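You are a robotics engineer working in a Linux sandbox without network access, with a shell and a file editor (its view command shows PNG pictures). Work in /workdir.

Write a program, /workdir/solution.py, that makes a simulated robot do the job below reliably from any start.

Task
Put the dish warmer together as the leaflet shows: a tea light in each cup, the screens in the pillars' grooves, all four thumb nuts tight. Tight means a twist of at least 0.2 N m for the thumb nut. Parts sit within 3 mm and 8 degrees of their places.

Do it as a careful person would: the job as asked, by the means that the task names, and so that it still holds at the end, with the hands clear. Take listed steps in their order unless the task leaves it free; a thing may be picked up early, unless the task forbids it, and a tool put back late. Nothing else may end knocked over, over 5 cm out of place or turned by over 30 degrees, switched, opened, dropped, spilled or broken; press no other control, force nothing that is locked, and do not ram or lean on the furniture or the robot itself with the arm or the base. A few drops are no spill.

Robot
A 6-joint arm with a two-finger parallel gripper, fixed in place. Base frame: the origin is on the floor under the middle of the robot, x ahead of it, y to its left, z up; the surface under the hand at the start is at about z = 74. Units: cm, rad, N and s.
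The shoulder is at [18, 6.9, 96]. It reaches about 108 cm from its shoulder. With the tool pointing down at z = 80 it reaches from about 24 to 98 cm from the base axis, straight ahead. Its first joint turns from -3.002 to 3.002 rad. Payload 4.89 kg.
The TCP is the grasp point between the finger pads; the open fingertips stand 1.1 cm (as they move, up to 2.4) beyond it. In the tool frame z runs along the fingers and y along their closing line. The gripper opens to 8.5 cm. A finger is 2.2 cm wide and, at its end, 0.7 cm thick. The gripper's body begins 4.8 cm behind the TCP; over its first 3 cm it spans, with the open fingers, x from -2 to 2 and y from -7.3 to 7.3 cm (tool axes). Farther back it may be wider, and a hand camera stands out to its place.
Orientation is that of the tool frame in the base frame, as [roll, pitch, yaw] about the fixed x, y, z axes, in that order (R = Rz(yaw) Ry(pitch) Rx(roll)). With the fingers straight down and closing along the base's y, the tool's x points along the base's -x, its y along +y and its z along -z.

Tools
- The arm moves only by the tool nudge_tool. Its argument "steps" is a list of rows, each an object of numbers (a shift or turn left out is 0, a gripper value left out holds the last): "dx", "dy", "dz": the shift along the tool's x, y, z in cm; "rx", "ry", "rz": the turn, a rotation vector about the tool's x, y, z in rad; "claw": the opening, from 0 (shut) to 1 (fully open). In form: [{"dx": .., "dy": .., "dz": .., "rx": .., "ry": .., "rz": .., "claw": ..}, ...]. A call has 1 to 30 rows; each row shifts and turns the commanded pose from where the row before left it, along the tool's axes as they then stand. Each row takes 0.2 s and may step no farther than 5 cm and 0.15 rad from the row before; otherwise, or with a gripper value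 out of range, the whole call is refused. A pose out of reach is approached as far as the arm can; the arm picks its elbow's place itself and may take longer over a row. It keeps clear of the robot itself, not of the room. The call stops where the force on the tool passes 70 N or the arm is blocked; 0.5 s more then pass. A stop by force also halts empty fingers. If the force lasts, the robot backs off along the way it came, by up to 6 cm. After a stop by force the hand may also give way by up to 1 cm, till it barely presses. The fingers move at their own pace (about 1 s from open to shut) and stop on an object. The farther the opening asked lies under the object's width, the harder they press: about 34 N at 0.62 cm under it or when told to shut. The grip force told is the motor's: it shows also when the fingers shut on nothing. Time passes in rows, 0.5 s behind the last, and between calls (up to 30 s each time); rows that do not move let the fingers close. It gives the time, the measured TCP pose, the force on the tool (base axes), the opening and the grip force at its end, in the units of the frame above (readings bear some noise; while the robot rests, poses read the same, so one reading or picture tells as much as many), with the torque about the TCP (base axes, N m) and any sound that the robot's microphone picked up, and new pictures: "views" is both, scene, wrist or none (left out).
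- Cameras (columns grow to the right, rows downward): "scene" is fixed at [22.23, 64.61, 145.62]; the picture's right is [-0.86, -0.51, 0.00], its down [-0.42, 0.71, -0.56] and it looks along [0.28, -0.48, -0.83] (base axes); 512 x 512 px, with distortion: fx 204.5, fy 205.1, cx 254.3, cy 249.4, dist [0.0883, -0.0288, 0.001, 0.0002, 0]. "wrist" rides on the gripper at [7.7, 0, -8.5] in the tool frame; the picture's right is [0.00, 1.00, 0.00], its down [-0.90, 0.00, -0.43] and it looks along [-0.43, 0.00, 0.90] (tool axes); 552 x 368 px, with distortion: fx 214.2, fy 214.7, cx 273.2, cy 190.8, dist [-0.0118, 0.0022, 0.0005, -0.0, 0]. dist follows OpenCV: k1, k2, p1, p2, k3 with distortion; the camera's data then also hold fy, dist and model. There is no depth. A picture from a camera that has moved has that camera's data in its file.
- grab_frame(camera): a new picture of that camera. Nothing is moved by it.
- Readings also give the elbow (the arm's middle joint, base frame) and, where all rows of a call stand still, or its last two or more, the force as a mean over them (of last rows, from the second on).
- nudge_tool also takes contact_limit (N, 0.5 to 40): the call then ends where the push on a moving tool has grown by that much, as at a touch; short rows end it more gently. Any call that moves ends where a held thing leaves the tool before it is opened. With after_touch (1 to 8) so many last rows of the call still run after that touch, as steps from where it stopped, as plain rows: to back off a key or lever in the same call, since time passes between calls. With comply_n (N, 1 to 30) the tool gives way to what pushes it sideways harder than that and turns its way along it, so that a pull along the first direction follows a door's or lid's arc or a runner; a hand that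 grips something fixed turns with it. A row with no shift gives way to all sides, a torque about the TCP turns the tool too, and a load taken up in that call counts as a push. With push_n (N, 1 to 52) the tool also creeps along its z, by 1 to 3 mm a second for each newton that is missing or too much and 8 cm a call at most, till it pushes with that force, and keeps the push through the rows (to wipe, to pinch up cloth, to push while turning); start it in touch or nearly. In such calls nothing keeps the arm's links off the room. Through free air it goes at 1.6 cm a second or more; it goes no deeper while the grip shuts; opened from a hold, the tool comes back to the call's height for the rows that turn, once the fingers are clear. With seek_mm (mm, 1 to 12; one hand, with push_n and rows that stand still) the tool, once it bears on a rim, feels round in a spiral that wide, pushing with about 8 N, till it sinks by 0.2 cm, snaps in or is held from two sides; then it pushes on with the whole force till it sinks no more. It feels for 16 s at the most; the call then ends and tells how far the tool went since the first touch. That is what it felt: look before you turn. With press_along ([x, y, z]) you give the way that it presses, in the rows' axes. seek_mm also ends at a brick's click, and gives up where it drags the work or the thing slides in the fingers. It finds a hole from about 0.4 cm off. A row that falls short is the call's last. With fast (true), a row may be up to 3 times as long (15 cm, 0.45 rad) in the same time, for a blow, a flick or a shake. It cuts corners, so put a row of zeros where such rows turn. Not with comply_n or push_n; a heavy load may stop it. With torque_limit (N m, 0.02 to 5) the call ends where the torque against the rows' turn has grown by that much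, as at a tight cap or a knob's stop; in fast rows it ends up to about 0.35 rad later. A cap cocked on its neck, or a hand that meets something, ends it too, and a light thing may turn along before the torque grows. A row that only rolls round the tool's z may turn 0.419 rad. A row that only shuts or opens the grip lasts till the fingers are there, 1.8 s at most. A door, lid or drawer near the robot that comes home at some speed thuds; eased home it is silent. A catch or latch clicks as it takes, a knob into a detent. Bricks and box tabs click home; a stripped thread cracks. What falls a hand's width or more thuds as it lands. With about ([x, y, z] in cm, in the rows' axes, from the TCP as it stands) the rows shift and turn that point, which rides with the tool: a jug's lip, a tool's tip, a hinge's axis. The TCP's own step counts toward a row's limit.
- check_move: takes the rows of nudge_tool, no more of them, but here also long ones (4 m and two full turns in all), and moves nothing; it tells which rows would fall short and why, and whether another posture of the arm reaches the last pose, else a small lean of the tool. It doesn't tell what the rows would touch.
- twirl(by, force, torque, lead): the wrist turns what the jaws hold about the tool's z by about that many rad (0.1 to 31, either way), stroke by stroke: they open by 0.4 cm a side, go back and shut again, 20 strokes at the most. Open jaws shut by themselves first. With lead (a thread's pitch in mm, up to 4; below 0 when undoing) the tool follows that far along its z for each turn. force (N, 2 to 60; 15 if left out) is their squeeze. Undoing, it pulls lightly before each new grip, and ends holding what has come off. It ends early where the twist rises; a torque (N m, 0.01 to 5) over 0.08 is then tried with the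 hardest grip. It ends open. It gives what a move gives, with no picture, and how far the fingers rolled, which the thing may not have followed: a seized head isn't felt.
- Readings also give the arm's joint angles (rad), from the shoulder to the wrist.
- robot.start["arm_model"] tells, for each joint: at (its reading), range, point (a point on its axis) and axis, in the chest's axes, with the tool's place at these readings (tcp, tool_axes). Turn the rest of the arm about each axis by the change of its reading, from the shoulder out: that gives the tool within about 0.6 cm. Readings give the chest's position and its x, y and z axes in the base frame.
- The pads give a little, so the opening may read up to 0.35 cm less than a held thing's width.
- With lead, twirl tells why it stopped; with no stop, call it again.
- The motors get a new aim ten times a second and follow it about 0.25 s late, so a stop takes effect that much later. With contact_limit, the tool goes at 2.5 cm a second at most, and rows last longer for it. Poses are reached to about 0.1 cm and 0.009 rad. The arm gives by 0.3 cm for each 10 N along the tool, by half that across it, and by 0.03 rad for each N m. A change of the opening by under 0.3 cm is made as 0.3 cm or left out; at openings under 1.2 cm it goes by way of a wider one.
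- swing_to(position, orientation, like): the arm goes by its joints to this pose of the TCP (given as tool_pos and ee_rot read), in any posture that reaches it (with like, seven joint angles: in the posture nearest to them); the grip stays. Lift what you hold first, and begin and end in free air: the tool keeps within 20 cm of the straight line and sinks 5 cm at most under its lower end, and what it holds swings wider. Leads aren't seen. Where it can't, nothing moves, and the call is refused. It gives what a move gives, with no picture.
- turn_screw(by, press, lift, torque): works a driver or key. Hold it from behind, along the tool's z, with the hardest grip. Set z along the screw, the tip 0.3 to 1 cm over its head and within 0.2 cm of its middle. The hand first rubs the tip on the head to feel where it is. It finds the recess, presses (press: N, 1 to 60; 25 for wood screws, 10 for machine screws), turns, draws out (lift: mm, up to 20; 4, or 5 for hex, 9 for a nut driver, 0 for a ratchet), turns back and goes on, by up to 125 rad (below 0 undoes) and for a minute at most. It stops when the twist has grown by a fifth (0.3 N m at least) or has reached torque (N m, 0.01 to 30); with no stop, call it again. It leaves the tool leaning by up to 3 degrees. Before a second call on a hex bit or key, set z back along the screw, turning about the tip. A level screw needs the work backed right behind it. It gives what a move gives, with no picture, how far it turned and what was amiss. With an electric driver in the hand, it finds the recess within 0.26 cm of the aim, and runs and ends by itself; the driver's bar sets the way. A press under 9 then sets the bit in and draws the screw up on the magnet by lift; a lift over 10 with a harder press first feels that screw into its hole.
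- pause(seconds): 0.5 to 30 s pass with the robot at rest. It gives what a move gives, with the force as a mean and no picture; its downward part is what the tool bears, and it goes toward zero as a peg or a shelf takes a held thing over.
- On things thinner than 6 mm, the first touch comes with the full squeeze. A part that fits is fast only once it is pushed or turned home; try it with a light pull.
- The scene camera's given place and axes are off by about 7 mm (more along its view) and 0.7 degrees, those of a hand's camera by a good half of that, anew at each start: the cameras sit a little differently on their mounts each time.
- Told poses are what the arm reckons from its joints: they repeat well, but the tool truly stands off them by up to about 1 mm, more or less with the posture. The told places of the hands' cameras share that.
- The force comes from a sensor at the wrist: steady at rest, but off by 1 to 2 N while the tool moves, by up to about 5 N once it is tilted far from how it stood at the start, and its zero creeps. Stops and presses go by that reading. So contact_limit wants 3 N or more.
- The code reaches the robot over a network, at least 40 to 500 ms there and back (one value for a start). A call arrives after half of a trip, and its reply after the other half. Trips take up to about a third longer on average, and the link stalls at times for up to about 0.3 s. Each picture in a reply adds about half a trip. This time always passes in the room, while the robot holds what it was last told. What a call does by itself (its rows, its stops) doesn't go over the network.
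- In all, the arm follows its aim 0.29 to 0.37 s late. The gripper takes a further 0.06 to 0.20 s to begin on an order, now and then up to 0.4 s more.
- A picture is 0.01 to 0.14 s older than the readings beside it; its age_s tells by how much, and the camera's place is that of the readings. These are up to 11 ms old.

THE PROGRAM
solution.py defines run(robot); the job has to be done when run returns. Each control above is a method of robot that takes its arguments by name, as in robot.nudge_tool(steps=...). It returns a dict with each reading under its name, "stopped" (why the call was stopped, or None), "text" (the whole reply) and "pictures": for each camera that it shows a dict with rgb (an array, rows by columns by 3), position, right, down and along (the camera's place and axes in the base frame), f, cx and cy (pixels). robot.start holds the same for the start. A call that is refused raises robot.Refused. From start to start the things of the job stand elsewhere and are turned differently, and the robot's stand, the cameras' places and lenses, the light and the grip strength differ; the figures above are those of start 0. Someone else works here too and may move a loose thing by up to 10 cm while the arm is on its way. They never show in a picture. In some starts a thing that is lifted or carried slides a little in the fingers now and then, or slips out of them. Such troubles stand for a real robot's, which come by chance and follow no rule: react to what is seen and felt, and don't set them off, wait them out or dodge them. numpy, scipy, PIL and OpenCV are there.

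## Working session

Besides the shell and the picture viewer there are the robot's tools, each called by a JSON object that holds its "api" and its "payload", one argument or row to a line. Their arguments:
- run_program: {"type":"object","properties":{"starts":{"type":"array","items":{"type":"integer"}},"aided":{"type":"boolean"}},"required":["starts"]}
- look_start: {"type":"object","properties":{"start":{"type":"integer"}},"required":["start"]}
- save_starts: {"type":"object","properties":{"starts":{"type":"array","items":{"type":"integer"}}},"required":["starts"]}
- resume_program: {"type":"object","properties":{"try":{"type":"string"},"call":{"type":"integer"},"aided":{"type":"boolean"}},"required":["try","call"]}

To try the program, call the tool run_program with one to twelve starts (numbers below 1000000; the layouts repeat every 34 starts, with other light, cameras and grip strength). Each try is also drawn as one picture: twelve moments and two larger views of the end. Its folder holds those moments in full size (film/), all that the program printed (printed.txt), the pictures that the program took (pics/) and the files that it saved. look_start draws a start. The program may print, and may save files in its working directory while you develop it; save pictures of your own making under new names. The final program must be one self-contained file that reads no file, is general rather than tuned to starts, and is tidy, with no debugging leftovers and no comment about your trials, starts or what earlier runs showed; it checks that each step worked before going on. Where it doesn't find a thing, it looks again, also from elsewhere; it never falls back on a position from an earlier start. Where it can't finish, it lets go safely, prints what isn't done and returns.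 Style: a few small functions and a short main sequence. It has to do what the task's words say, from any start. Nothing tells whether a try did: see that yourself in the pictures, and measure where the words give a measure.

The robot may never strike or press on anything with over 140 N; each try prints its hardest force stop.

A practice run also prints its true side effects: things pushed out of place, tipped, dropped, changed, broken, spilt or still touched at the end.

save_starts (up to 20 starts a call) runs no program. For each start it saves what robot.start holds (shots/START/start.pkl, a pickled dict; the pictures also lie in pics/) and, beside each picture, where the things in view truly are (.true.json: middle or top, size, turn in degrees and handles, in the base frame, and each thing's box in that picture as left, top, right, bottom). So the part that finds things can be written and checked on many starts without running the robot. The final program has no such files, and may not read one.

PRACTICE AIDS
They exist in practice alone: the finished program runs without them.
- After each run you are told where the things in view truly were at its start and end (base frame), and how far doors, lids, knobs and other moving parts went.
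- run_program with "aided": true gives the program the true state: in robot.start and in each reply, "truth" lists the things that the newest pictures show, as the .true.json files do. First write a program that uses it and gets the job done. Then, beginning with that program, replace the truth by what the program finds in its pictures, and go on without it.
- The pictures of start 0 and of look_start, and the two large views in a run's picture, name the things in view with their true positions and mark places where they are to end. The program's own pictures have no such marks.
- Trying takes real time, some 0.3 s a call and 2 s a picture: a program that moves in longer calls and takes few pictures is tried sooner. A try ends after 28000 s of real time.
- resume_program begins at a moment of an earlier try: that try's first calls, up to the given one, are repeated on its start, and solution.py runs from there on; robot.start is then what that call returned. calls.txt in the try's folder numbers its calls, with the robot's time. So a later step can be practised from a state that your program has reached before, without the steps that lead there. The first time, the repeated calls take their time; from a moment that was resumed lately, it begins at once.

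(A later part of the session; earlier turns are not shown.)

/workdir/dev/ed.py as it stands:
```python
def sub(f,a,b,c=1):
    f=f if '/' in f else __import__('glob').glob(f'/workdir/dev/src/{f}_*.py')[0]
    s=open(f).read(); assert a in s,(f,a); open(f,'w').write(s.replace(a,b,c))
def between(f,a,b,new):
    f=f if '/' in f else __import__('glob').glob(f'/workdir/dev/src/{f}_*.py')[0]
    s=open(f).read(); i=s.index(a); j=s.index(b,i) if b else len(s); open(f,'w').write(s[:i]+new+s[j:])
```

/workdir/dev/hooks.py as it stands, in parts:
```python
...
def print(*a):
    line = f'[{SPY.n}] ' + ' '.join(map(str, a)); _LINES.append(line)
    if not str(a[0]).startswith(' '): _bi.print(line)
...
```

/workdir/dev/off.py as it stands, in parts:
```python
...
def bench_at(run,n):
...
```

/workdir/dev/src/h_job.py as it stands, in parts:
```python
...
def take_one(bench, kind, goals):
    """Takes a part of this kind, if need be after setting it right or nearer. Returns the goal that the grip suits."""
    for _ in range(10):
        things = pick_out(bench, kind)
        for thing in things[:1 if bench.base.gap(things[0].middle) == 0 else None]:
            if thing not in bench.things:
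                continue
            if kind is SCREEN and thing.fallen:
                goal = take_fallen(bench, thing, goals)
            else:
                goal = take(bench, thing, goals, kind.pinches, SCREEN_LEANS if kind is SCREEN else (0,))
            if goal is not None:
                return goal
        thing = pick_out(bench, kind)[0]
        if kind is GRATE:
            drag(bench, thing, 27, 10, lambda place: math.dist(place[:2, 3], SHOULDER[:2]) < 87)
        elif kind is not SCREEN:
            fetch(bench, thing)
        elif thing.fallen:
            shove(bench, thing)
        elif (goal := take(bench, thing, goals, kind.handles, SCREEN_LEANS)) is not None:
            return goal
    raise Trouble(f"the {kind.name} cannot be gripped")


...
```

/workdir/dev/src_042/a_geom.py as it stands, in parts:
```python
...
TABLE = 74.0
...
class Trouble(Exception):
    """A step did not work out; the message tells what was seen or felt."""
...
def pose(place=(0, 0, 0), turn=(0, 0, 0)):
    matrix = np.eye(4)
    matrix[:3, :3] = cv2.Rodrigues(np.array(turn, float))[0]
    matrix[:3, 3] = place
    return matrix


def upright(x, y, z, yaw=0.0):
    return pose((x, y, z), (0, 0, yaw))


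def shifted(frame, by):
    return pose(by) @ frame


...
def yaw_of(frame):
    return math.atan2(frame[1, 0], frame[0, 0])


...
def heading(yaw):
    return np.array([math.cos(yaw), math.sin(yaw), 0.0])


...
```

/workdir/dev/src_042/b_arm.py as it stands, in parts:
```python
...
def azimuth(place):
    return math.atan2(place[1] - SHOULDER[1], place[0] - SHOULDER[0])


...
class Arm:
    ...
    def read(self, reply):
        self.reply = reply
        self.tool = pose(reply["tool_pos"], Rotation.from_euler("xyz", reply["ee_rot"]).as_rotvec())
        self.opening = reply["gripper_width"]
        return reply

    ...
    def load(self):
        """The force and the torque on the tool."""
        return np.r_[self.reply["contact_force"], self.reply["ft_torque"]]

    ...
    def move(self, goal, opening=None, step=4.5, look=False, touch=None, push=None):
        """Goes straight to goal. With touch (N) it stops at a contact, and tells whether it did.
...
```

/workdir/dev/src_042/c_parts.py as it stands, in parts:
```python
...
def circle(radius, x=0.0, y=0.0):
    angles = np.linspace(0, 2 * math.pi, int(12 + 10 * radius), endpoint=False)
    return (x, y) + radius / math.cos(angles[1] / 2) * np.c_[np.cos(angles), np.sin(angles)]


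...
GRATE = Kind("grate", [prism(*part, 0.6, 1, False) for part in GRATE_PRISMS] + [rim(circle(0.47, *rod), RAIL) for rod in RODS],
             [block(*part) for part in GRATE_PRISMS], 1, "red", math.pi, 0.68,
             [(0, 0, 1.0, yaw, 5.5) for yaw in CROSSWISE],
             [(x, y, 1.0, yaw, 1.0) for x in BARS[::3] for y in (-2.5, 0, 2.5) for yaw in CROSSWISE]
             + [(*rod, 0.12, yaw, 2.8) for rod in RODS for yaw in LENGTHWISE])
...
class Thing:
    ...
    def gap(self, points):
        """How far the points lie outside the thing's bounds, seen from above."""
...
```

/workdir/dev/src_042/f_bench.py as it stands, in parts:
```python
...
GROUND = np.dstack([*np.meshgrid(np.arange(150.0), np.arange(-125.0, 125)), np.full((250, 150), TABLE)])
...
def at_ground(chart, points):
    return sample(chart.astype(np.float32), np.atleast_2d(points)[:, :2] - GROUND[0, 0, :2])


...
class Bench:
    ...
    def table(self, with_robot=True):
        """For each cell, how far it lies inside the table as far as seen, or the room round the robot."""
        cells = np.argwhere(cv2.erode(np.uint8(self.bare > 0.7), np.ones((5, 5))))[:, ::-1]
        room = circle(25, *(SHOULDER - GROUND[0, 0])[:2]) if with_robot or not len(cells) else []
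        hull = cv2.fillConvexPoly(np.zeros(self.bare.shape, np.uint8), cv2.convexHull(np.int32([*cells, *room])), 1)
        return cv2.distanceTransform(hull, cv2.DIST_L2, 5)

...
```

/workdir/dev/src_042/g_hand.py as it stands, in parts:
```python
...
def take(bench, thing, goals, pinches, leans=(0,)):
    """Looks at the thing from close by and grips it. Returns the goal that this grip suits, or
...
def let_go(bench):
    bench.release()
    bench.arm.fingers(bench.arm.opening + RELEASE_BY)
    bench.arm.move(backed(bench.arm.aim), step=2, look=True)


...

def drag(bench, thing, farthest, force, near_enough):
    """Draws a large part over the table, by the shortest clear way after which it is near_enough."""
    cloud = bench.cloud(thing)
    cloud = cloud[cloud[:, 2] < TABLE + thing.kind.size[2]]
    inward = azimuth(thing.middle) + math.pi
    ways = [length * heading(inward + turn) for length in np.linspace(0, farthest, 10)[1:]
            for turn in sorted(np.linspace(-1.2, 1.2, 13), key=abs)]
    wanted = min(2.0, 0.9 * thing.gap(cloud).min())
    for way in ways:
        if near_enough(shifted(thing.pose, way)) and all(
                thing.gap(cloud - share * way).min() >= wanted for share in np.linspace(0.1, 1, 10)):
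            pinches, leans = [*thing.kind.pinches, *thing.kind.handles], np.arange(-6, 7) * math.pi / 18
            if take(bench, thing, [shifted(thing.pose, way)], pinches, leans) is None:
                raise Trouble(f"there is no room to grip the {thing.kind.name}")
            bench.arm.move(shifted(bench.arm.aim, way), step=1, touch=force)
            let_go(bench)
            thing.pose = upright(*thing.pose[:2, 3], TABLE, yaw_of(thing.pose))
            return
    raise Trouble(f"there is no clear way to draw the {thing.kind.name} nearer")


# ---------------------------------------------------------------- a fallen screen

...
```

{"api": "run_program", "payload": {
  "starts": [57,58,59,60,61,62,63,64,65,66]
}}

```text
start 57: the program ran to its end; ended at 661 s after 302 calls; force stops 0; side effects: none; picture: runs/044_start57/film.png
truly, at the start (base frame, cm): warmer base middle [68.6, -7.0, 78.5], turned -39.0 degrees; candle cup middle [37.7, -45.2, 74.7], turned -155.0 degrees; tea light middle [66.3, -27.5, 74.9], turned -60.0 degrees; candle cup middle [44.7, -14.4, 74.7], turned 137.0 degrees; tea light middle [55.7, -21.1, 74.9], turned 137.0 degrees; candle cup middle [62.1, -32.6, 74.7], turned -50.0 degrees; tea light middle [49.7, -48.2, 74.9], turned -156.0 degrees; grooved pillar middle [76.4, -33.3, 77.1], turned -79.0 degrees; grooved pillar middle [54.8, -65.5, 77.1], turned -99.0 degrees; grooved pillar middle [57.7, -46.5, 77.1], turned -39.0 degrees; grooved pillar middle [50.1, -31.3, 77.1], turned 12.0 degrees; wind screen middle [90.5, -7.0, 76.9], turned -45.0 degrees; wind screen middle [87.0, -10.6, 76.9], turned -45.0 degrees; top grate middle [110.8, 0.6, 75.1], turned 80.0 degrees; thumb nut middle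 [87.8, -30.3, 74.7], turned 113.0 degrees; thumb nut middle [46.9, -35.9, 74.7], turned 109.0 degrees
truly, at the end (base frame, cm): warmer base middle [68.6, -7.0, 78.5], turned -39.0 degrees; candle cup middle [68.6, -7.1, 75.9], turned -148.0 degrees; tea light middle [63.3, -2.8, 76.6], turned 80.0 degrees; candle cup middle [73.8, -11.3, 75.9], turned 99.0 degrees; tea light middle [73.7, -11.4, 76.6], turned 94.0 degrees; candle cup middle [63.3, -2.8, 75.9], turned 76.0 degrees; tea light middle [68.7, -7.2, 76.6], turned -165.0 degrees; grooved pillar middle [73.8, -18.3, 78.3], turned 141.0 degrees; grooved pillar middle [80.8, -9.7, 78.3], turned 141.0 degrees; grooved pillar middle [63.3, 4.2, 78.3], turned -38.0 degrees; grooved pillar middle [56.5, -4.4, 78.3], turned -36.0 degrees; wind screen middle [65.2, -11.3, 77.5], turned -39.0 degrees; wind screen middle [72.2, -2.8, 77.5], turned 142.0 degrees; top grate middle [110.8, 0.6, 75.1], turned 80.0 degrees; thumb nut middle [87.8, -30.3, 74.7], turned 113.0 degrees; thumb nut middle [66.8, -46.6, 74.7], turned -33.0 degrees
[262] Trouble: there is no clear way to draw the grate nearer.
[266] Trouble: there is no clear way to draw the grate nearer.
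[270] Trouble: there is no clear way to draw the grate nearer.
[274] Trouble: there is no clear way to draw the grate nearer.
[278] Trouble: there is no clear way to draw the grate nearer.
[282] Trouble: there is no clear way to draw the grate nearer.
[286] Trouble: there is no clear way to draw the grate nearer.
[290] Trouble: there is no clear way to draw the grate nearer.
[294] Trouble: there is no clear way to draw the grate nearer.
[298] Trouble: there is no clear way to draw the grate nearer.
[302] Not in place: 1 x grate, 4 x thumb nut
cpu 25 seated 12

start 58: the program ran to its end; ended at 1618 s after 459 calls; force stops 0; side effects: none; picture: runs/044_start58/film.png
truly, at the start (base frame, cm): warmer base middle [76.5, -40.9, 78.5], turned 79.0 degrees; candle cup middle [46.9, -35.1, 74.7], turned 131.0 degrees; tea light middle [66.4, -24.6, 74.9], turned -127.0 degrees; candle cup middle [48.9, -80.9, 74.7], turned -119.0 degrees; tea light middle [28.3, -46.0, 74.9], turned 173.0 degrees; candle cup middle [57.7, -62.1, 74.7], turned 72.0 degrees; tea light middle [74.3, -74.6, 74.9], turned -173.0 degrees; grooved pillar middle [53.2, -25.1, 77.1], turned -20.0 degrees; grooved pillar middle [71.3, -66.8, 77.1], turned 85.0 degrees; grooved pillar middle [51.2, -41.4, 77.1], turned 152.0 degrees; grooved pillar middle [41.9, -64.9, 77.1], turned -127.0 degrees; wind screen middle [90.5, -21.2, 76.9], turned -45.0 degrees; wind screen middle [87.0, -24.7, 76.9], turned -45.0 degrees; top grate middle [105.0, -11.6, 75.1], turned 170.0 degrees; thumb nut middle [60.7, -28.2, 74.7], turned 55.0 degrees; thumb nut middle [51.7, -74.2, 74.7], turned 172.0 degrees
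truly, at the end (base frame, cm): warmer base middle [74.9, -40.1, 78.5], turned 79.0 degrees; candle cup middle [73.7, -46.8, 75.9], turned 45.0 degrees; tea light middle [74.7, -40.1, 76.6], turned -155.0 degrees; candle cup middle [76.3, -33.4, 75.9], turned 65.0 degrees; tea light middle [73.6, -46.8, 76.6], turned 119.0 degrees; candle cup middle [74.8, -40.0, 75.9], turned 68.0 degrees; tea light middle [76.3, -33.4, 76.6], turned -64.0 degrees; grooved pillar middle [71.6, -28.1, 78.3], turned -101.0 degrees; grooved pillar middle [78.3, -52.0, 78.3], turned 80.0 degrees; grooved pillar middle [67.5, -50.0, 78.3], turned 79.0 degrees; wind screen middle [69.5, -39.0, 77.5], turned -101.0 degrees; wind screen middle [80.3, -41.1, 77.5], turned -101.0 degrees; top grate middle [75.0, -40.0, 82.5], turned -101.0 degrees; thumb nut middle [67.3, -50.3, 82.6], turned -154.0 degrees; thumb nut middle [78.1, -52.4, 82.6], turned -94.0 degrees; leaflet middle [98.0, -58.9, 87.3], turned -133.0 degrees
[49] fetch cup [ 49.1 -81.   74.8] up [0. 0. 1.]
[56] Trouble: stopped in row 3: the held thing left the tool; the commanded pose is now the measured one.
[60] DROP candle cup put_down tool [ 46.2 -76.   88. ] from [ 48.8 -81. ] on base [-40.3  22.7  14. ] []
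[114] fetch tea light [ 74.3 -74.7  74.9] up [0. 0. 1.]
[213] fetch pillar [ 71.2 -66.9  77.1] up [0. 0. 1.]
[346] Trouble: stopped in row 2: the held thing left the tool; the commanded pose is now the measured one.
[350] DROP thumb nut bring tool [ 45.3 -60.8  87.8] from [ 45.3 -60.9] on base [-25.9  25.2  13.8] []
[388] fetch thumb nut [ 49.8 -66.9  74.8] up [ 0.  0. -1.]
[397] fetch thumb nut [ 49.  -67.7  75.3] up [-0.7  0.7 -0. ]
[415] fetch thumb nut [ 49.  -68.2  75.3] up [-1.  0.  0.]
[424] fetch thumb nut [ 48.2 -68.1  74.8] up [ 0.  0. -1.]
[432] fetch thumb nut [ 47.5 -68.5  75.3] up [-0.7  0.7 -0. ]
[459] The dish warmer is put together.
cpu 62 seated 17

start 59: the program ran to its end; ended at 1448 s after 344 calls; force stops 0; side effects: none; picture: runs/044_start59/film.png
truly, at the start (base frame, cm): warmer base middle [65.1, -29.7, 78.5], turned -135.0 degrees; candle cup middle [60.1, -11.2, 74.7], turned 0.0 degrees; tea light middle [31.7, -64.1, 74.9], turned 32.0 degrees; candle cup middle [43.0, -59.5, 74.7], turned -11.0 degrees; tea light middle [79.0, -33.4, 74.9], turned -116.0 degrees; candle cup middle [47.3, -19.1, 74.7], turned -34.0 degrees; tea light middle [29.0, -37.7, 74.9], turned -113.0 degrees; grooved pillar middle [58.0, -62.2, 77.1], turned 52.0 degrees; grooved pillar middle [57.7, -70.1, 77.1], turned 93.0 degrees; grooved pillar middle [35.9, -52.5, 77.1], turned 23.0 degrees; grooved pillar middle [43.7, -39.0, 77.1], turned 135.0 degrees; wind screen middle [83.4, -14.1, 76.9], turned -45.0 degrees; wind screen middle [79.9, -17.6, 76.9], turned -45.0 degrees; top grate middle [96.4, -2.0, 75.1], turned 152.0 degrees; thumb nut middle [46.3, -45.6, 74.7], turned 94.0 degrees; thumb nut middle [52.9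, -42.4, 74.7], turned -86.0 degrees
truly, at the end (base frame, cm): warmer base middle [65.1, -29.7, 78.5], turned -135.0 degrees; candle cup middle [65.0, -29.7, 75.9], turned 45.0 degrees; tea light middle [64.9, -29.7, 76.6], turned 76.0 degrees; candle cup middle [60.3, -34.5, 75.9], turned -169.0 degrees; tea light middle [60.3, -34.4, 76.6], turned -173.0 degrees; grooved pillar middle [53.3, -33.7, 78.3], turned 47.0 degrees; grooved pillar middle [61.1, -41.4, 78.3], turned 46.0 degrees; wind screen middle [61.1, -25.7, 77.5], turned 45.0 degrees; top grate middle [65.1, -29.7, 82.5], turned 45.0 degrees; thumb nut middle [60.8, -41.7, 82.6], turned -167.0 degrees; thumb nut middle [53.0, -33.9, 82.6], turned -3.0 degrees; leaflet middle [91.5, -46.5, 87.3], turned -124.0 degrees
[344] The dish warmer is put together.
cpu 55 seated 17

start 60: the program ran to its end; ended at 1503 s after 406 calls; force stops 0; side effects: none; picture: runs/044_start60/film.png
truly, at the start (base frame, cm): warmer base middle [72.5, -29.9, 78.5], turned -135.0 degrees; candle cup middle [62.7, -69.0, 74.7], turned 59.0 degrees; tea light middle [52.6, -55.8, 74.9], turned 177.0 degrees; candle cup middle [31.2, -55.5, 74.7], turned -178.0 degrees; tea light middle [70.2, -52.0, 74.9], turned -130.0 degrees; candle cup middle [43.6, -23.4, 74.7], turned 78.0 degrees; tea light middle [54.8, -38.8, 74.9], turned 41.0 degrees; grooved pillar middle [48.5, -64.7, 77.1], turned -86.0 degrees; grooved pillar middle [87.0, -36.4, 77.1], turned -8.0 degrees; grooved pillar middle [43.6, -53.3, 77.1], turned 103.0 degrees; grooved pillar middle [43.4, -69.4, 77.1], turned 3.0 degrees; wind screen middle [90.5, -14.1, 76.9], turned -45.0 degrees; wind screen middle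 [87.0, -17.6, 76.9], turned -45.0 degrees; top grate middle [105.8, -6.4, 75.1], turned 148.0 degrees; thumb nut middle [80.9, -40.5, 74.7], turned -158.0 degrees; thumb nut middle [57.2, -18.6, 74.7], turned 62.0 degrees
truly, at the end (base frame, cm): warmer base middle [72.5, -29.9, 78.5], turned -135.0 degrees; tea light middle [72.3, -29.9, 76.6], turned -138.0 degrees; candle cup middle [72.4, -29.9, 75.9], turned -84.0 degrees; tea light middle [77.3, -25.2, 76.6], turned 4.0 degrees; candle cup middle [67.7, -34.7, 75.9], turned -34.0 degrees; tea light middle [67.8, -34.6, 76.6], turned -79.0 degrees; grooved pillar middle [68.5, -41.6, 78.3], turned 45.0 degrees; grooved pillar middle [76.5, -18.2, 78.3], turned -135.0 degrees; grooved pillar middle [60.8, -33.8, 78.3], turned 45.0 degrees; wind screen middle [68.6, -26.0, 77.5], turned 45.0 degrees; wind screen middle [76.4, -33.8, 77.5], turned 45.0 degrees; top grate middle [72.5, -30.0, 82.5], turned 45.0 degrees; thumb nut middle [60.4, -34.1, 82.6], turned 53.0 degrees; thumb nut middle [68.2, -41.9, 82.6], turned 69.0 degrees; thumb nut middle [76.8, -17.9, 82.6], turned -1.0 degrees; thumb nut middle [84.5, -25.7, 82.6], turned 157.0 degrees
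[181] Trouble: stopped in row 2: the held thing left the tool; the commanded pose is now the measured one.
[185] DROP wind screen bring tool [ 85.6 -16.2  90.7] from [ 87.  -17.6] on base [18.9  0.5 16.7] []
[287] Trouble: stopped in row 2: the held thing left the tool; the commanded pose is now the measured one.
[291] DROP thumb nut bring tool [ 57.3 -18.5  87.8] from [ 57.3 -18.6] on base [-2.7 18.8 13.8] []
[365] fetch thumb nut [ 48.6 -36.5  74.8] up [ 0.  0. -1.]
[378] fetch thumb nut [ 36.4 -40.5  75.3] up [0. 1. 0.]
[381] fetch thumb nut [ 35.5 -39.4  75.3] up [-1.  0.  0.]
[406] The dish warmer is put together.
cpu 52 seated 17

start 61: the program ran to its end; ended at 1698 s after 380 calls; force stops 0; side effects: none; picture: runs/044_start61/film.png
truly, at the start (base frame, cm): warmer base middle [74.5, -19.8, 78.5], turned -28.0 degrees; candle cup middle [59.5, -30.6, 74.7], turned -152.0 degrees; tea light middle [32.5, -29.8, 74.9], turned -13.0 degrees; candle cup middle [53.8, -55.2, 74.7], turned 143.0 degrees; tea light middle [41.3, -21.8, 74.9], turned -92.0 degrees; candle cup middle [38.3, -45.1, 74.7], turned 138.0 degrees; tea light middle [58.8, -49.6, 74.9], turned -34.0 degrees; grooved pillar middle [64.6, -51.5, 77.1], turned -27.0 degrees; grooved pillar middle [40.8, -35.6, 77.1], turned 173.0 degrees; grooved pillar middle [74.4, -46.6, 77.1], turned 92.0 degrees; grooved pillar middle [70.7, -40.7, 77.1], turned -107.0 degrees; wind screen middle [90.5, -7.1, 76.9], turned -45.0 degrees; wind screen middle [87.0, -10.6, 76.9], turned -45.0 degrees; top grate middle [104.3, 13.1, 75.1], turned 151.0 degrees; thumb nut middle [47.8, -41.2, 74.7], turned -80.0 degrees; thumb nut middle [66.8, -35.0, 74.7], turned -73.0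 degrees
truly, at the end (base frame, cm): warmer base middle [74.5, -19.8, 78.5], turned -28.0 degrees; candle cup middle [74.4, -19.9, 75.9], turned -179.0 degrees; tea light middle [74.4, -19.8, 76.6], turned 82.0 degrees; candle cup middle [68.4, -16.7, 75.9], turned 116.0 degrees; tea light middle [80.4, -23.0, 76.6], turned -58.0 degrees; candle cup middle [80.4, -23.0, 75.9], turned 170.0 degrees; tea light middle [68.4, -16.7, 76.6], turned 104.0 degrees; grooved pillar middle [81.8, -29.9, 78.3], turned 152.0 degrees; grooved pillar middle [62.0, -19.5, 78.3], turned -28.0 degrees; grooved pillar middle [86.9, -20.1, 78.3], turned 152.0 degrees; grooved pillar middle [67.2, -9.8, 78.3], turned -27.0 degrees; wind screen middle [71.9, -24.7, 77.5], turned -28.0 degrees; wind screen middle [77.0, -15.0, 77.5], turned -28.0 degrees; top grate middle [74.5, -19.9, 82.5], turned 152.0 degrees; thumb nut middle [61.7, -19.3, 82.6], turned 145.0 degrees; thumb nut middle [82.1, -30.1, 82.6], turned -145.0 degrees
[75] Trouble: the fingers shut to 3.4 cm on the tea light.
[380] The dish warmer is put together.
cpu 43 seated 17

start 62: the program ran to its end; ended at 581 s after 275 calls; force stops 0; side effects: none; picture: runs/044_start62/film.png
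truly, at the start (base frame, cm): warmer base middle [72.9, -21.8, 78.5], turned -136.0 degrees; candle cup middle [77.6, -36.1, 74.7], turned -37.0 degrees; tea light middle [60.4, -62.4, 74.9], turned -61.0 degrees; candle cup middle [44.4, -44.6, 74.7], turned -116.0 degrees; tea light middle [57.3, -19.2, 74.9], turned -70.0 degrees; candle cup middle [34.5, -40.8, 74.7], turned 76.0 degrees; tea light middle [37.7, -25.2, 74.9], turned -171.0 degrees; grooved pillar middle [83.6, -26.5, 77.1], turned -152.0 degrees; grooved pillar middle [66.7, -45.5, 77.1], turned 161.0 degrees; grooved pillar middle [72.3, -43.3, 77.1], turned -100.0 degrees; grooved pillar middle [50.7, -58.7, 77.1], turned -91.0 degrees; wind screen middle [90.5, -7.0, 76.9], turned -45.0 degrees; wind screen middle [87.0, -10.6, 76.9], turned -45.0 degrees; top grate middle [108.6, -0.6, 75.1], turned -95.0 degrees; thumb nut middle [62.9, -11.7, 74.7], turned -44.0 degrees; thumb nut middle [63.7, -40.1, 74.7], turned -85.0 degrees
truly, at the end (base frame, cm): warmer base middle [72.9, -21.8, 78.5], turned -136.0 degrees; candle cup middle [77.7, -17.1, 75.9], turned 82.0 degrees; tea light middle [77.7, -17.1, 76.6], turned -1.0 degrees; candle cup middle [72.8, -21.7, 75.9], turned -28.0 degrees; tea light middle [72.8, -21.8, 76.6], turned -39.0 degrees; candle cup middle [67.9, -26.5, 75.9], turned -34.0 degrees; tea light middle [67.9, -26.4, 76.6], turned 112.0 degrees; grooved pillar middle [68.6, -33.5, 78.3], turned 43.0 degrees; grooved pillar middle [84.7, -18.1, 78.3], turned -135.0 degrees; grooved pillar middle [61.0, -25.5, 78.3], turned 44.0 degrees; grooved pillar middle [77.1, -10.2, 78.3], turned -136.0 degrees; wind screen middle [69.1, -17.8, 77.5], turned 44.0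 degrees; wind screen middle [76.7, -25.8, 77.5], turned 43.0 degrees; top grate middle [108.6, -0.6, 75.1], turned -95.0 degrees; thumb nut middle [62.9, -11.7, 74.7], turned -44.0 degrees; thumb nut middle [63.7, -40.1, 74.7], turned -85.0 degrees
[235] Trouble: there is no clear way to draw the grate nearer.
[239] Trouble: there is no clear way to draw the grate nearer.
[243] Trouble: there is no clear way to draw the grate nearer.
[247] Trouble: there is no clear way to draw the grate nearer.
[251] Trouble: there is no clear way to draw the grate nearer.
[255] Trouble: there is no clear way to draw the grate nearer.
[259] Trouble: there is no clear way to draw the grate nearer.
[263] Trouble: there is no clear way to draw the grate nearer.
[267] Trouble: there is no clear way to draw the grate nearer.
[271] Trouble: there is no clear way to draw the grate nearer.
[275] Not in place: 1 x grate, 4 x thumb nut
cpu 33 seated 12

start 63: the program ran to its end; ended at 1554 s after 374 calls; force stops 0; side effects: none; picture: runs/044_start63/film.png
truly, at the start (base frame, cm): warmer base middle [68.6, -33.2, 78.5], turned -135.0 degrees; candle cup middle [61.6, -69.7, 74.7], turned 20.0 degrees; tea light middle [37.1, -49.9, 74.9], turned 156.0 degrees; candle cup middle [66.4, -54.6, 74.7], turned 177.0 degrees; tea light middle [43.9, -36.6, 74.9], turned -155.0 degrees; candle cup middle [54.6, -55.2, 74.7], turned -117.0 degrees; tea light middle [46.0, -44.3, 74.9], turned -145.0 degrees; grooved pillar middle [86.5, -38.1, 77.1], turned -50.0 degrees; grooved pillar middle [73.9, -45.5, 77.1], turned -69.0 degrees; grooved pillar middle [37.1, -68.0, 77.1], turned 118.0 degrees; grooved pillar middle [36.1, -33.8, 77.1], turned 75.0 degrees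; wind screen middle [87.0, -17.6, 76.9], turned -45.0 degrees; wind screen middle [83.4, -21.2, 76.9], turned -45.0 degrees; top grate middle [110.1, -17.5, 75.1], turned -58.0 degrees; thumb nut middle [56.1, -44.6, 74.7], turned -105.0 degrees; thumb nut middle [43.6, -52.0, 74.7], turned -59.0 degrees
truly, at the end (base frame, cm): warmer base middle [68.6, -33.2, 78.5], turned -135.0 degrees; tea light middle [68.4, -33.3, 76.6], turned -161.0 degrees; candle cup middle [68.5, -33.2, 75.9], turned -138.0 degrees; tea light middle [63.7, -38.0, 76.6], turned 129.0 degrees; candle cup middle [63.8, -37.9, 75.9], turned 122.0 degrees; tea light middle [73.4, -28.4, 76.6], turned -87.0 degrees; grooved pillar middle [64.6, -44.9, 78.3], turned 50.0 degrees; grooved pillar middle [56.9, -37.2, 78.3], turned 47.0 degrees; grooved pillar middle [72.6, -21.4, 78.3], turned -135.0 degrees; wind screen middle [64.7, -29.3, 77.5], turned 45.0 degrees; wind screen middle [72.4, -36.9, 77.5], turned 45.0 degrees; top grate middle [68.6, -33.2, 82.5], turned -135.0 degrees; thumb nut middle [64.3, -45.2, 82.6], turned 90.0 degrees; thumb nut middle [56.6, -37.4, 82.6], turned 169.0 degrees; thumb nut middle [72.8, -21.2, 82.6], turned -145.0 degrees; thumb nut middle [80.6, -28.9, 82.6], turned -112.0 degrees
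[374] The dish warmer is put together.
cpu 31 seated 17

start 64: the program ran to its end; ended at 1468 s after 372 calls; force stops 0; side effects: none; picture: runs/044_start64/film.png
truly, at the start (base frame, cm): warmer base middle [76.5, -18.3, 78.5], turned -141.0 degrees; candle cup middle [49.5, -48.3, 74.7], turned -16.0 degrees; tea light middle [38.4, -42.5, 74.9], turned -45.0 degrees; candle cup middle [65.2, -4.6, 74.7], turned -13.0 degrees; tea light middle [57.4, -28.4, 74.9], turned -159.0 degrees; candle cup middle [40.2, -32.4, 74.7], turned 75.0 degrees; tea light middle [54.2, -6.7, 74.9], turned 140.0 degrees; grooved pillar middle [74.3, -39.5, 77.1], turned 17.0 degrees; grooved pillar middle [62.6, -44.4, 77.1], turned 41.0 degrees; grooved pillar middle [82.7, -29.8, 77.1], turned 83.0 degrees; grooved pillar middle [62.5, -34.7, 77.1], turned -180.0 degrees; wind screen middle [94.0, -3.5, 76.9], turned -45.0 degrees; wind screen middle [90.5, -7.0, 76.9], turned -45.0 degrees; top grate middle [108.8, 13.0, 75.1], turned -105.0 degrees; thumb nut middle [54.8, -40.3, 74.7], turned 47.0 degrees; thumb nut middle [57.9, -51.1, 74.7], turned -64.0 degrees
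truly, at the end (base frame, cm): warmer base middle [76.5, -18.3, 78.5], turned -141.0 degrees; tea light middle [76.4, -18.3, 76.6], turned 24.0 degrees; candle cup middle [76.4, -18.3, 75.9], turned 27.0 degrees; candle cup middle [71.2, -22.6, 75.9], turned -52.0 degrees; tea light middle [71.2, -22.6, 76.6], turned 31.0 degrees; grooved pillar middle [64.4, -21.0, 78.3], turned 42.0 degrees; grooved pillar middle [71.3, -29.6, 78.3], turned 40.0 degrees; wind screen middle [72.9, -13.9, 77.5], turned 39.0 degrees; top grate middle [76.5, -18.3, 82.5], turned -141.0 degrees; thumb nut middle [64.1, -21.3, 82.6], turned 141.0 degrees; thumb nut middle [71.0, -29.8, 82.6], turned -140.0 degrees; thumb nut middle [82.0, -6.8, 82.6], turned -114.0 degrees; leaflet middle [94.0, -39.1, 87.3], turned -137.0 degrees
[277] Trouble: stopped in row 2: the held thing left the tool; the commanded pose is now the measured one.
[281] DROP top grate bring tool [90.5 22.7 79.9] from [90.4 22.8] on base [36.8 22.9  5.9] []
[372] The dish warmer is put together.
cpu 34 seated 17

start 65: the program ran to its end; ended at 1493 s after 396 calls; force stops 0; side effects: none; picture: runs/044_start65/film.png
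truly, at the start (base frame, cm): warmer base middle [49.8, 27.2, 78.5], turned -1.0 degrees; candle cup middle [73.5, -3.9, 74.7], turned 63.0 degrees; tea light middle [71.0, 16.6, 74.9], turned 49.0 degrees; candle cup middle [45.3, 13.0, 74.7], turned -123.0 degrees; tea light middle [63.7, 11.4, 74.9], turned -109.0 degrees; candle cup middle [66.4, 4.8, 74.7], turned 95.0 degrees; tea light middle [68.3, -15.6, 74.9], turned 83.0 degrees; grooved pillar middle [78.4, 13.8, 77.1], turned -47.0 degrees; grooved pillar middle [68.7, 32.7, 77.1], turned 80.0 degrees; grooved pillar middle [73.9, 28.6, 77.1], turned 96.0 degrees; grooved pillar middle [57.7, -4.9, 77.1], turned 59.0 degrees; wind screen middle [64.0, 49.0, 76.9], turned 0.0 degrees; wind screen middle [64.0, 44.0, 76.9], turned 0.0 degrees; top grate middle [70.3, 69.0, 75.1], turned -161.0 degrees; thumb nut middle [38.0, 13.8, 74.7], turned 10.0 degrees; thumb nut middle [39.5, -4.9, 74.7], turned 120.0 degrees
truly, at the end (base frame, cm): warmer base middle [49.8, 27.2, 78.5], turned -1.0 degrees; candle cup middle [43.1, 27.4, 75.9], turned -148.0 degrees; tea light middle [43.0, 27.4, 76.6], turned -177.0 degrees; candle cup middle [56.6, 27.1, 75.9], turned -169.0 degrees; tea light middle [56.5, 27.1, 76.6], turned -154.0 degrees; candle cup middle [49.8, 27.2, 75.9], turned 123.0 degrees; tea light middle [49.9, 27.3, 76.6], turned 77.0 degrees; grooved pillar middle [61.1, 32.5, 78.3], turned 179.0 degrees; grooved pillar middle [38.8, 33.0, 78.3], turned -1.0 degrees; grooved pillar middle [60.8, 21.5, 78.3], turned 179.0 degrees; grooved pillar middle [38.5, 22.0, 78.3], turned -1.0 degrees; wind screen middle [49.7, 21.7, 77.5], turned -1.0 degrees; wind screen middle [49.9, 32.8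, 77.5], turned -1.0 degrees; top grate middle [49.9, 27.2, 82.5], turned 179.0 degrees; thumb nut middle [61.4, 32.5, 82.6], turned -159.0 degrees; thumb nut middle [61.2, 21.5, 82.6], turned 74.0 degrees
[242] Trouble: stopped in row 2: the held thing left the tool; the commanded pose is now the measured one.
[246] DROP top grate bring tool [63.  63.9 80. ] from [63.  63.9] on base [-12.4 -36.9   6. ] []
[313] fetch thumb nut [38.9 -4.1 74.8] up [0. 0. 1.]
[339] fetch thumb nut [38.1 14.  74.8] up [0. 0. 1.]
[345] Trouble: stopped in row 3: the held thing left the tool; the commanded pose is now the measured one.
[349] DROP thumb nut put_down tool [38.6 13.3 88.7] from [38.1 13.9] on base [10.9 14.2 14.7] []
[351] fetch thumb nut [42.4 16.6 74.8] up [ 0.  0. -1.]
[362] fetch thumb nut [47.5 -2.5 75.3] up [0.5 0.9 0. ]
[363] fetch thumb nut [47.1 -2.4 75.3] up [-1.  0. -0.]
[371] fetch thumb nut [47.9 -2.1 75.3] up [-1. -0. -0.]
[396] The dish warmer is put together.
cpu 40 seated 17

start 66: the program ran to its end; ended at 1558 s after 381 calls; force stops 0; side effects: none; picture: runs/044_start66/film.png
truly, at the start (base frame, cm): warmer base middle [61.3, -32.9, 78.5], turned -134.0 degrees; candle cup middle [48.2, -25.4, 74.7], turned -116.0 degrees; tea light middle [48.2, -60.4, 74.9], turned -50.0 degrees; candle cup middle [47.9, -51.5, 74.7], turned 47.0 degrees; tea light middle [55.1, -67.0, 74.9], turned 170.0 degrees; candle cup middle [40.7, -65.0, 74.7], turned 68.0 degrees; tea light middle [25.0, -63.0, 74.9], turned -152.0 degrees; grooved pillar middle [36.3, -49.5, 77.1], turned 140.0 degrees; grooved pillar middle [53.7, -56.3, 77.1], turned -4.0 degrees; grooved pillar middle [17.0, -35.6, 77.1], turned 17.0 degrees; grooved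 pillar middle [60.0, -54.9, 77.1], turned 107.0 degrees; wind screen middle [79.9, -17.7, 76.9], turned -45.0 degrees; wind screen middle [76.4, -21.2, 76.9], turned -45.0 degrees; top grate middle [96.0, -7.3, 75.1], turned 148.0 degrees; thumb nut middle [26.8, -49.9, 74.7], turned 136.0 degrees; thumb nut middle [40.9, -23.4, 74.7], turned 3.0 degrees
truly, at the end (base frame, cm): warmer base middle [61.2, -32.8, 78.5], turned -135.0 degrees; candle cup middle [56.5, -37.6, 75.9], turned 109.0 degrees; tea light middle [61.2, -32.7, 76.6], turned -3.0 degrees; candle cup middle [61.2, -32.8, 75.9], turned 123.0 degrees; tea light middle [56.5, -37.5, 76.6], turned 151.0 degrees; grooved pillar middle [49.5, -36.9, 78.3], turned 46.0 degrees; grooved pillar middle [57.3, -44.6, 78.3], turned 45.0 degrees; wind screen middle [57.3, -28.9, 77.5], turned 46.0 degrees; top grate middle [61.3, -32.9, 82.5], turned 45.0 degrees; thumb nut middle [49.3, -37.2, 82.6], turned 57.0 degrees; thumb nut middle [57.1, -44.9, 82.6], turned 74.0 degrees; leaflet middle [83.6, -56.6, 87.3], turned -140.0 degrees
[355] Trouble: the thumb nut does not meet the thread.
[357] Trouble: stopped in row 1: the held thing left the tool; the commanded pose is now the measured one.
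[361] DROP thumb nut put_down tool [ 57.4 -44.9  88.1] from [ 69.1 -43.8] on base [-11.4  -5.6  14.1] []
[381] The dish warmer is put together.
cpu 49 seated 17
```

```bash
cd /workdir; ls runs/044_start57; cat dev/off.py; cat dev/lv.py
```

```text
calls.txt
film
film.png
lines.txt
log.pkl
pics
printed.txt
solution.py
state.pkl
# offline bench at a logged moment
exec(open('/workdir/dev/lv.py').read().split("if __name__")[0])
class FakeRobot:
    Refused=RuntimeError
def bench_at(run,n):
    d=sorted(glob.glob(f'/workdir/runs/{run}*'))[0]; L=pickle.load(open(d+'/log.pkl','rb')); S=pickle.load(open(d+'/state.pkl','rb'))
    r=FakeRobot(); r.start=[e for e in L if e['n']<=n and 'tool_pos' in e][-1]; b=Bench(r)
    w=next((e['world'] for e in L if e['n']>n and 'world' in e),S)
    b.things=things_of(w,b.arm.tool); b.mount=w['mount']; b.grip=w['grip']; b.held=next((t for t in b.things if t.held),None)
    b.seen,b.bare,b.white=S['seen'],S['bare'],S['white']; b.strayed={KN[k] for k in w.get('strayed',[])}
    b.base.riders=[t for t in b.things if t.seat is not None]; b.L=L
    return b
# lv.py run cols scale [crop] n... : pictures with the believed things drawn in
exec(open('/workdir/dev/dv.py').read())
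KN={k.name:k for k in (*KINDS,RACK,LEAFLET)}
def things_of(w,T=None):
    out=[]
    for n,p,seat,held in w['things']:
        t=Thing(KN[n],T@w['grip'] if held and T is not None else p); t.seat=seat; t.held=held; out.append(t)
    return out
if __name__=='__main__':
    run,cols,sc=sys.argv[1],int(sys.argv[2]),float(sys.argv[3]); L=loadlog(run); P=[e for e in L if 'png' in e]; ims=[]; box=(0,0,552,368)
    final=pickle.load(open(sorted(glob.glob(f'/workdir/runs/{run}*'))[0]+'/state.pkl','rb'))
    for a in sys.argv[4:]:
        if ',' in a: box=tuple(map(int,a.split(','))); continue
        lo,hi=map(int,(a.split('-')*2)[:2])
        for i,e in enumerate(P):
            if lo<=e['n']<=hi:
                w=P[i+1]['world'] if i+1<len(P) else final; v=viewof(e,w['mount']); T=[t for t in things_of(w,v.tool) if t.kind in KINDS]
                im=cv2.resize(v.picture['rgb'][box[1]:box[3],box[0]:box[2],::-1],None,fx=sc,fy=sc,interpolation=cv2.INTER_CUBIC if sc>1 else cv2.INTER_AREA)
                for t in T:
                    for p in v.project(v.edges(t,[o for o in T if o is not t])[0]) if len(v.edges(t,[o for o in T if o is not t])[0]) else []: cv2.circle(im,tuple(((p-box[:2]+.5)*sc-.5).round().astype(int).tolist()),1 if sc>2 else 0,(0,255,0),-1)
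                cv2.putText(im,f"{e['n']} {e['stack'][-3] if len(e['stack'])>2 else ''} {(e['stack'] or [''])[-1]}",(5,18),0,0.55,(0,0,255),2); ims.append(im)
    tile(ims,cols)
```

View /workdir/runs/044_start57/film.png

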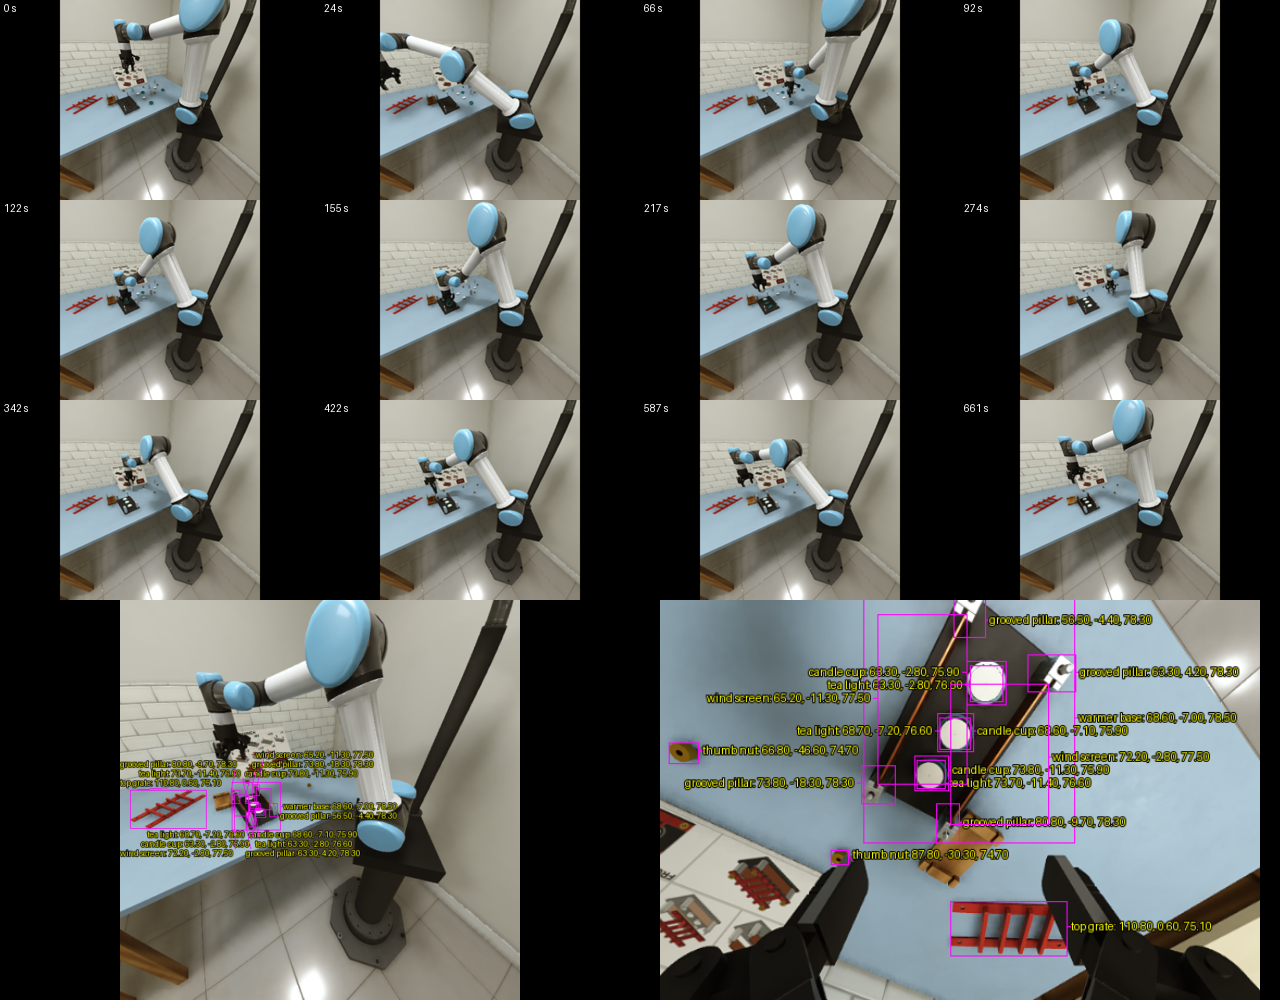

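```bash
cd /workdir; cat dev/dv.py | head -30; ls shots | tr '\n' ' '; ls shots/23 shots/23/pics; cat > /tmp/p1.py <<'EOF'
exec(open('/workdir/dev/off.py').read())
ims=[]
for run,n in (('044_start57',260),('044_start62',233)):
    b=bench_at(run,n); S=5
    im=np.dstack([np.uint8(b.bare>0.7)*120+np.uint8(b.table(False)>0)*60]*3); im=cv2.resize(im,None,fx=S,fy=S,interpolation=0)
    for t in b.things:
        for p in t.points: cv2.circle(im,tuple(((p[:2]-GROUND[0,0,:2]+.5)*S).astype(int).tolist()),1,(0,0,255) if t.kind is GRATE else (0,255,0),-1)
    for r in (87,92): cv2.circle(im,(int(6.5*S),int(125.5*S)),r*S,(255,255,0),1)
    ims.append(im[::-1][60*S:190*S])
cv2.imwrite('/workdir/dev/out/a.jpg',np.hstack(ims))
EOF
python /tmp/p1.py
```

```text
import sys,pickle,glob,time,math
import numpy as np,cv2
np.set_printoptions(precision=3,suppress=True,linewidth=170)
for _f in sorted(glob.glob('/workdir/dev/src/[a-z]_*.py')): exec(compile(open(_f).read(),_f,'exec'))
NAMES={'candle cup':CUP,'tea light':TEA,'grooved pillar':PILLAR,'wind screen':SCREEN,'top grate':GRATE,'thumb nut':NUT,'warmer base':BASE}
def loadlog(run):
    return pickle.load(open(sorted(glob.glob(f'/workdir/runs/{run}*'))[0]+'/log.pkl','rb'))
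def toolof(s): return pose(s['tool_pos'],Rotation.from_euler('xyz',s['ee_rot']).as_rotvec())
def viewof(e,mount=np.eye(4)):
    p=dict(e['pic'],rgb=cv2.imdecode(e['png'],1)); v=View(p,toolof(e['state']),e['state']['gripper_width'],mount); v.e=e; return v
def tthing(t):
    k=NAMES[t['name']]; p=upright(t['centre'][0],t['centre'][1],t['foot_top_z'][0],math.radians(t['yaw']))
    return Thing(k,p@pose((-0.35,0,0)) if k is PILLAR else p)
def draw(v,things,sc=3,pad=14,box=None,others=()):
    uv=[v.project(v.edges(t,others)[0]) for t in things]; uv=np.vstack(uv+[np.zeros((0,2))]); h,w=v.clear.shape
    if box is None:
        if len(uv)==0: box=(0,0,w,h)
        else: box=(*np.clip(uv.min(0)-pad,0,[w-2,h-2]).astype(int),*np.clip(uv.max(0)+pad,2,[w,h]).astype(int))
    x0,y0,x1,y1=box
    im=cv2.resize(v.picture['rgb'][y0:y1,x0:x1,::-1],None,fx=sc,fy=sc,interpolation=cv2.INTER_CUBIC)
    for p in uv: cv2.circle(im,tuple(((p-[x0,y0]+.5)*sc-.5).round().astype(int).tolist()),1 if sc>2 else 0,(0,255,0),-1)
    return im
def tile(ims,cols,out='/workdir/dev/out/a.jpg'):
    rows=[]
    for r in range(0,len(ims),cols):
        h=max(i.shape[0] for i in ims[r:r+cols]); rows.append(np.hstack([cv2.copyMakeBorder(i,0,h-i.shape[0]+2,0,2,0) for i in ims[r:r+cols]]))
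    w=max(r.shape[1] for r in rows)
    cv2.imwrite(out,np.vstack([cv2.copyMakeBorder(r,0,0,0,w-r.shape[1],0) for r in rows]),[1,92])
0 1 10 11 12 13 14 15 16 17 18 19 2 20 21 22 23 24 25 26 27 28 29 3 30 31 32 33 4 5 6 7 8 9 shots/23:
pics
start.pkl

shots/23/pics:
000_scene.json
000_scene.png
000_scene.true.json
000_wrist.json
000_wrist.png
000_wrist.true.json
```

View /workdir/dev/out/a.jpg

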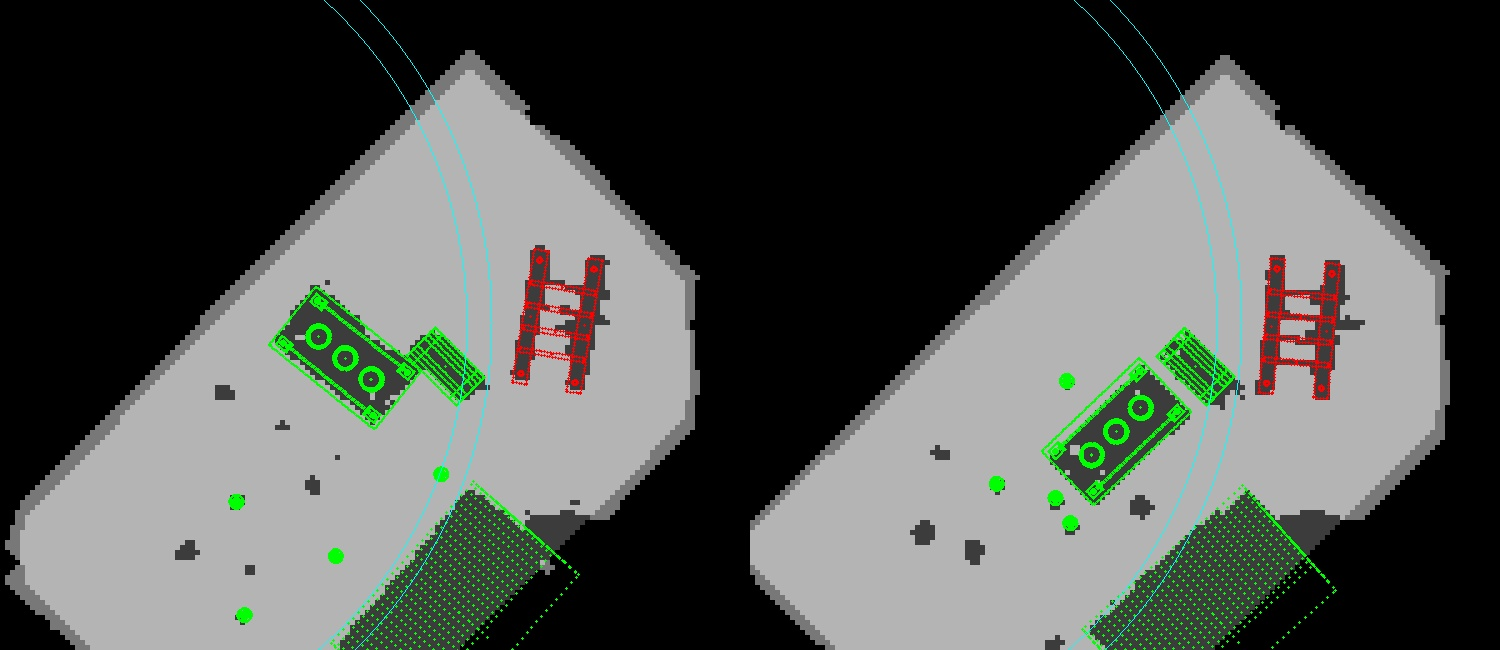

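```bash
cd /workdir; cat > /tmp/e10.py <<'EOF'
import sys; sys.path.insert(0,'dev')
from ed import *
between('g', 'def drag(', '# ---------------------------------------------------------------- a fallen screen', '''def first_legs(bench, thing, farthest, near_enough):
    """The first legs of clear ways over the table, straight or else with one bend, after which a
    large part is near_enough; the short ones first."""
    cloud, inside = bench.cloud(thing), bench.table(False)
    cloud = cloud[(cloud[:, 2] < TABLE + thing.kind.size[2]) & (thing.gap(cloud) < farthest + 3)]
    wanted = min(2.0, 0.9 * thing.gap(cloud).min(initial=3))
    legs = [length * heading(azimuth(thing.middle) + math.pi + turn) for length in np.linspace(0, farthest, 14)[1:]
            for turn in sorted(np.linspace(-1.6, 1.6, 17), key=abs)]

    def clear(start, leg):
        return (at_ground(inside, thing.middle + start + leg) > 6
                and all(thing.gap(cloud - start - share * leg).min(initial=3) >= wanted for share in np.linspace(1, 0.1, 10)))

    def last_legs(start):
        return (leg for leg in legs if np.linalg.norm(start + leg) < farthest + 0.1
                and near_enough(shifted(thing.pose, start + leg)) and clear(start, leg))

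    yield from last_legs(0)
    yield from (leg for leg in legs if clear(0, leg) and list(itertools.islice(last_legs(leg), 1)))


def drag(bench, thing, farthest, force, near_enough):
    """Draws a large part over the table toward a place where it is near_enough."""
    pinches, leans = [*thing.kind.pinches, *thing.kind.handles], np.arange(-6, 7) * math.pi / 18
    for leg in itertools.islice(first_legs(bench, thing, farthest, near_enough), 12):
        if take(bench, thing, [shifted(thing.pose, leg)], pinches, leans) is not None:
            bench.arm.move(shifted(bench.arm.aim, leg), step=1, touch=force)
            let_go(bench)
            thing.pose = upright(*thing.pose[:2, 3], TABLE, yaw_of(thing.pose))
            return
    raise Trouble(f"there is no clear way to draw the {thing.kind.name} nearer")


''')
sub('h','drag(bench, thing, 27, 10,','drag(bench, thing, 39, 10,')
EOF
python /tmp/e10.py; cat dev/ed.py; python - <<'EOF'
import json
for k in (23,33):
    for c in ('scene','wrist'):
        t=json.load(open(f'/workdir/shots/{k}/pics/000_{c}.true.json'))
        t=t if isinstance(t,list) else t.get('things',t)
        print(k,c,[(x['name'],x['centre'],x['yaw']) for x in t if x['name'] in('top grate','warmer base','wind screen','leaflet')], len(t))
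EOF
grep -n -A3 "def first_legs\|a fallen screen$" dev/src/g_hand.py | head -20
```

```text
def sub(f,a,b,c=1):
    f=f if '/' in f else __import__('glob').glob(f'/workdir/dev/src/{f}_*.py')[0]
    s=open(f).read(); assert a in s,(f,a); open(f,'w').write(s.replace(a,b,c))
def between(f,a,b,new):
    f=f if '/' in f else __import__('glob').glob(f'/workdir/dev/src/{f}_*.py')[0]
    s=open(f).read(); i=s.index(a); j=s.index(b,i) if b else len(s); open(f,'w').write(s[:i]+new+s[j:])
23 scene [('warmer base', [68.6, -7.0, 78.5], -39.0), ('wind screen', [90.5, -7.0, 76.9], -45.0), ('wind screen', [87.0, -10.6, 76.9], -45.0), ('top grate', [110.8, 0.6, 75.1], 80.0)] 16
23 wrist [('warmer base', [68.6, -7.0, 78.5], -39.0), ('wind screen', [90.5, -7.0, 76.9], -45.0), ('wind screen', [87.0, -10.6, 76.9], -45.0), ('top grate', [110.8, 0.6, 75.1], 80.0)] 16
33 scene [('warmer base', [72.0, -22.9, 78.5], -130.0), ('wind screen', [90.5, -7.0, 76.9], -45.0), ('wind screen', [87.0, -10.6, 76.9], -45.0), ('top grate', [110.5, 1.9, 75.1], 6.0)] 16
33 wrist [('warmer base', [72.0, -22.9, 78.5], -130.0), ('wind screen', [90.5, -7.0, 76.9], -45.0), ('wind screen', [87.0, -10.6, 76.9], -45.0), ('top grate', [110.5, 1.9, 75.1], 6.0)] 16
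236:def first_legs(bench, thing, farthest, near_enough):
237-    """The first legs of clear ways over the table, straight or else with one bend, after which a
238-    large part is near_enough; the short ones first."""
239-    cloud, inside = bench.cloud(thing), bench.table(False)
--
269:# ---------------------------------------------------------------- a fallen screen
270-
271-SCOOP_OPENING = 3.0
272-SCREEN_LEANS = (0, 0.17, -0.17, 0.35, -0.35)
```

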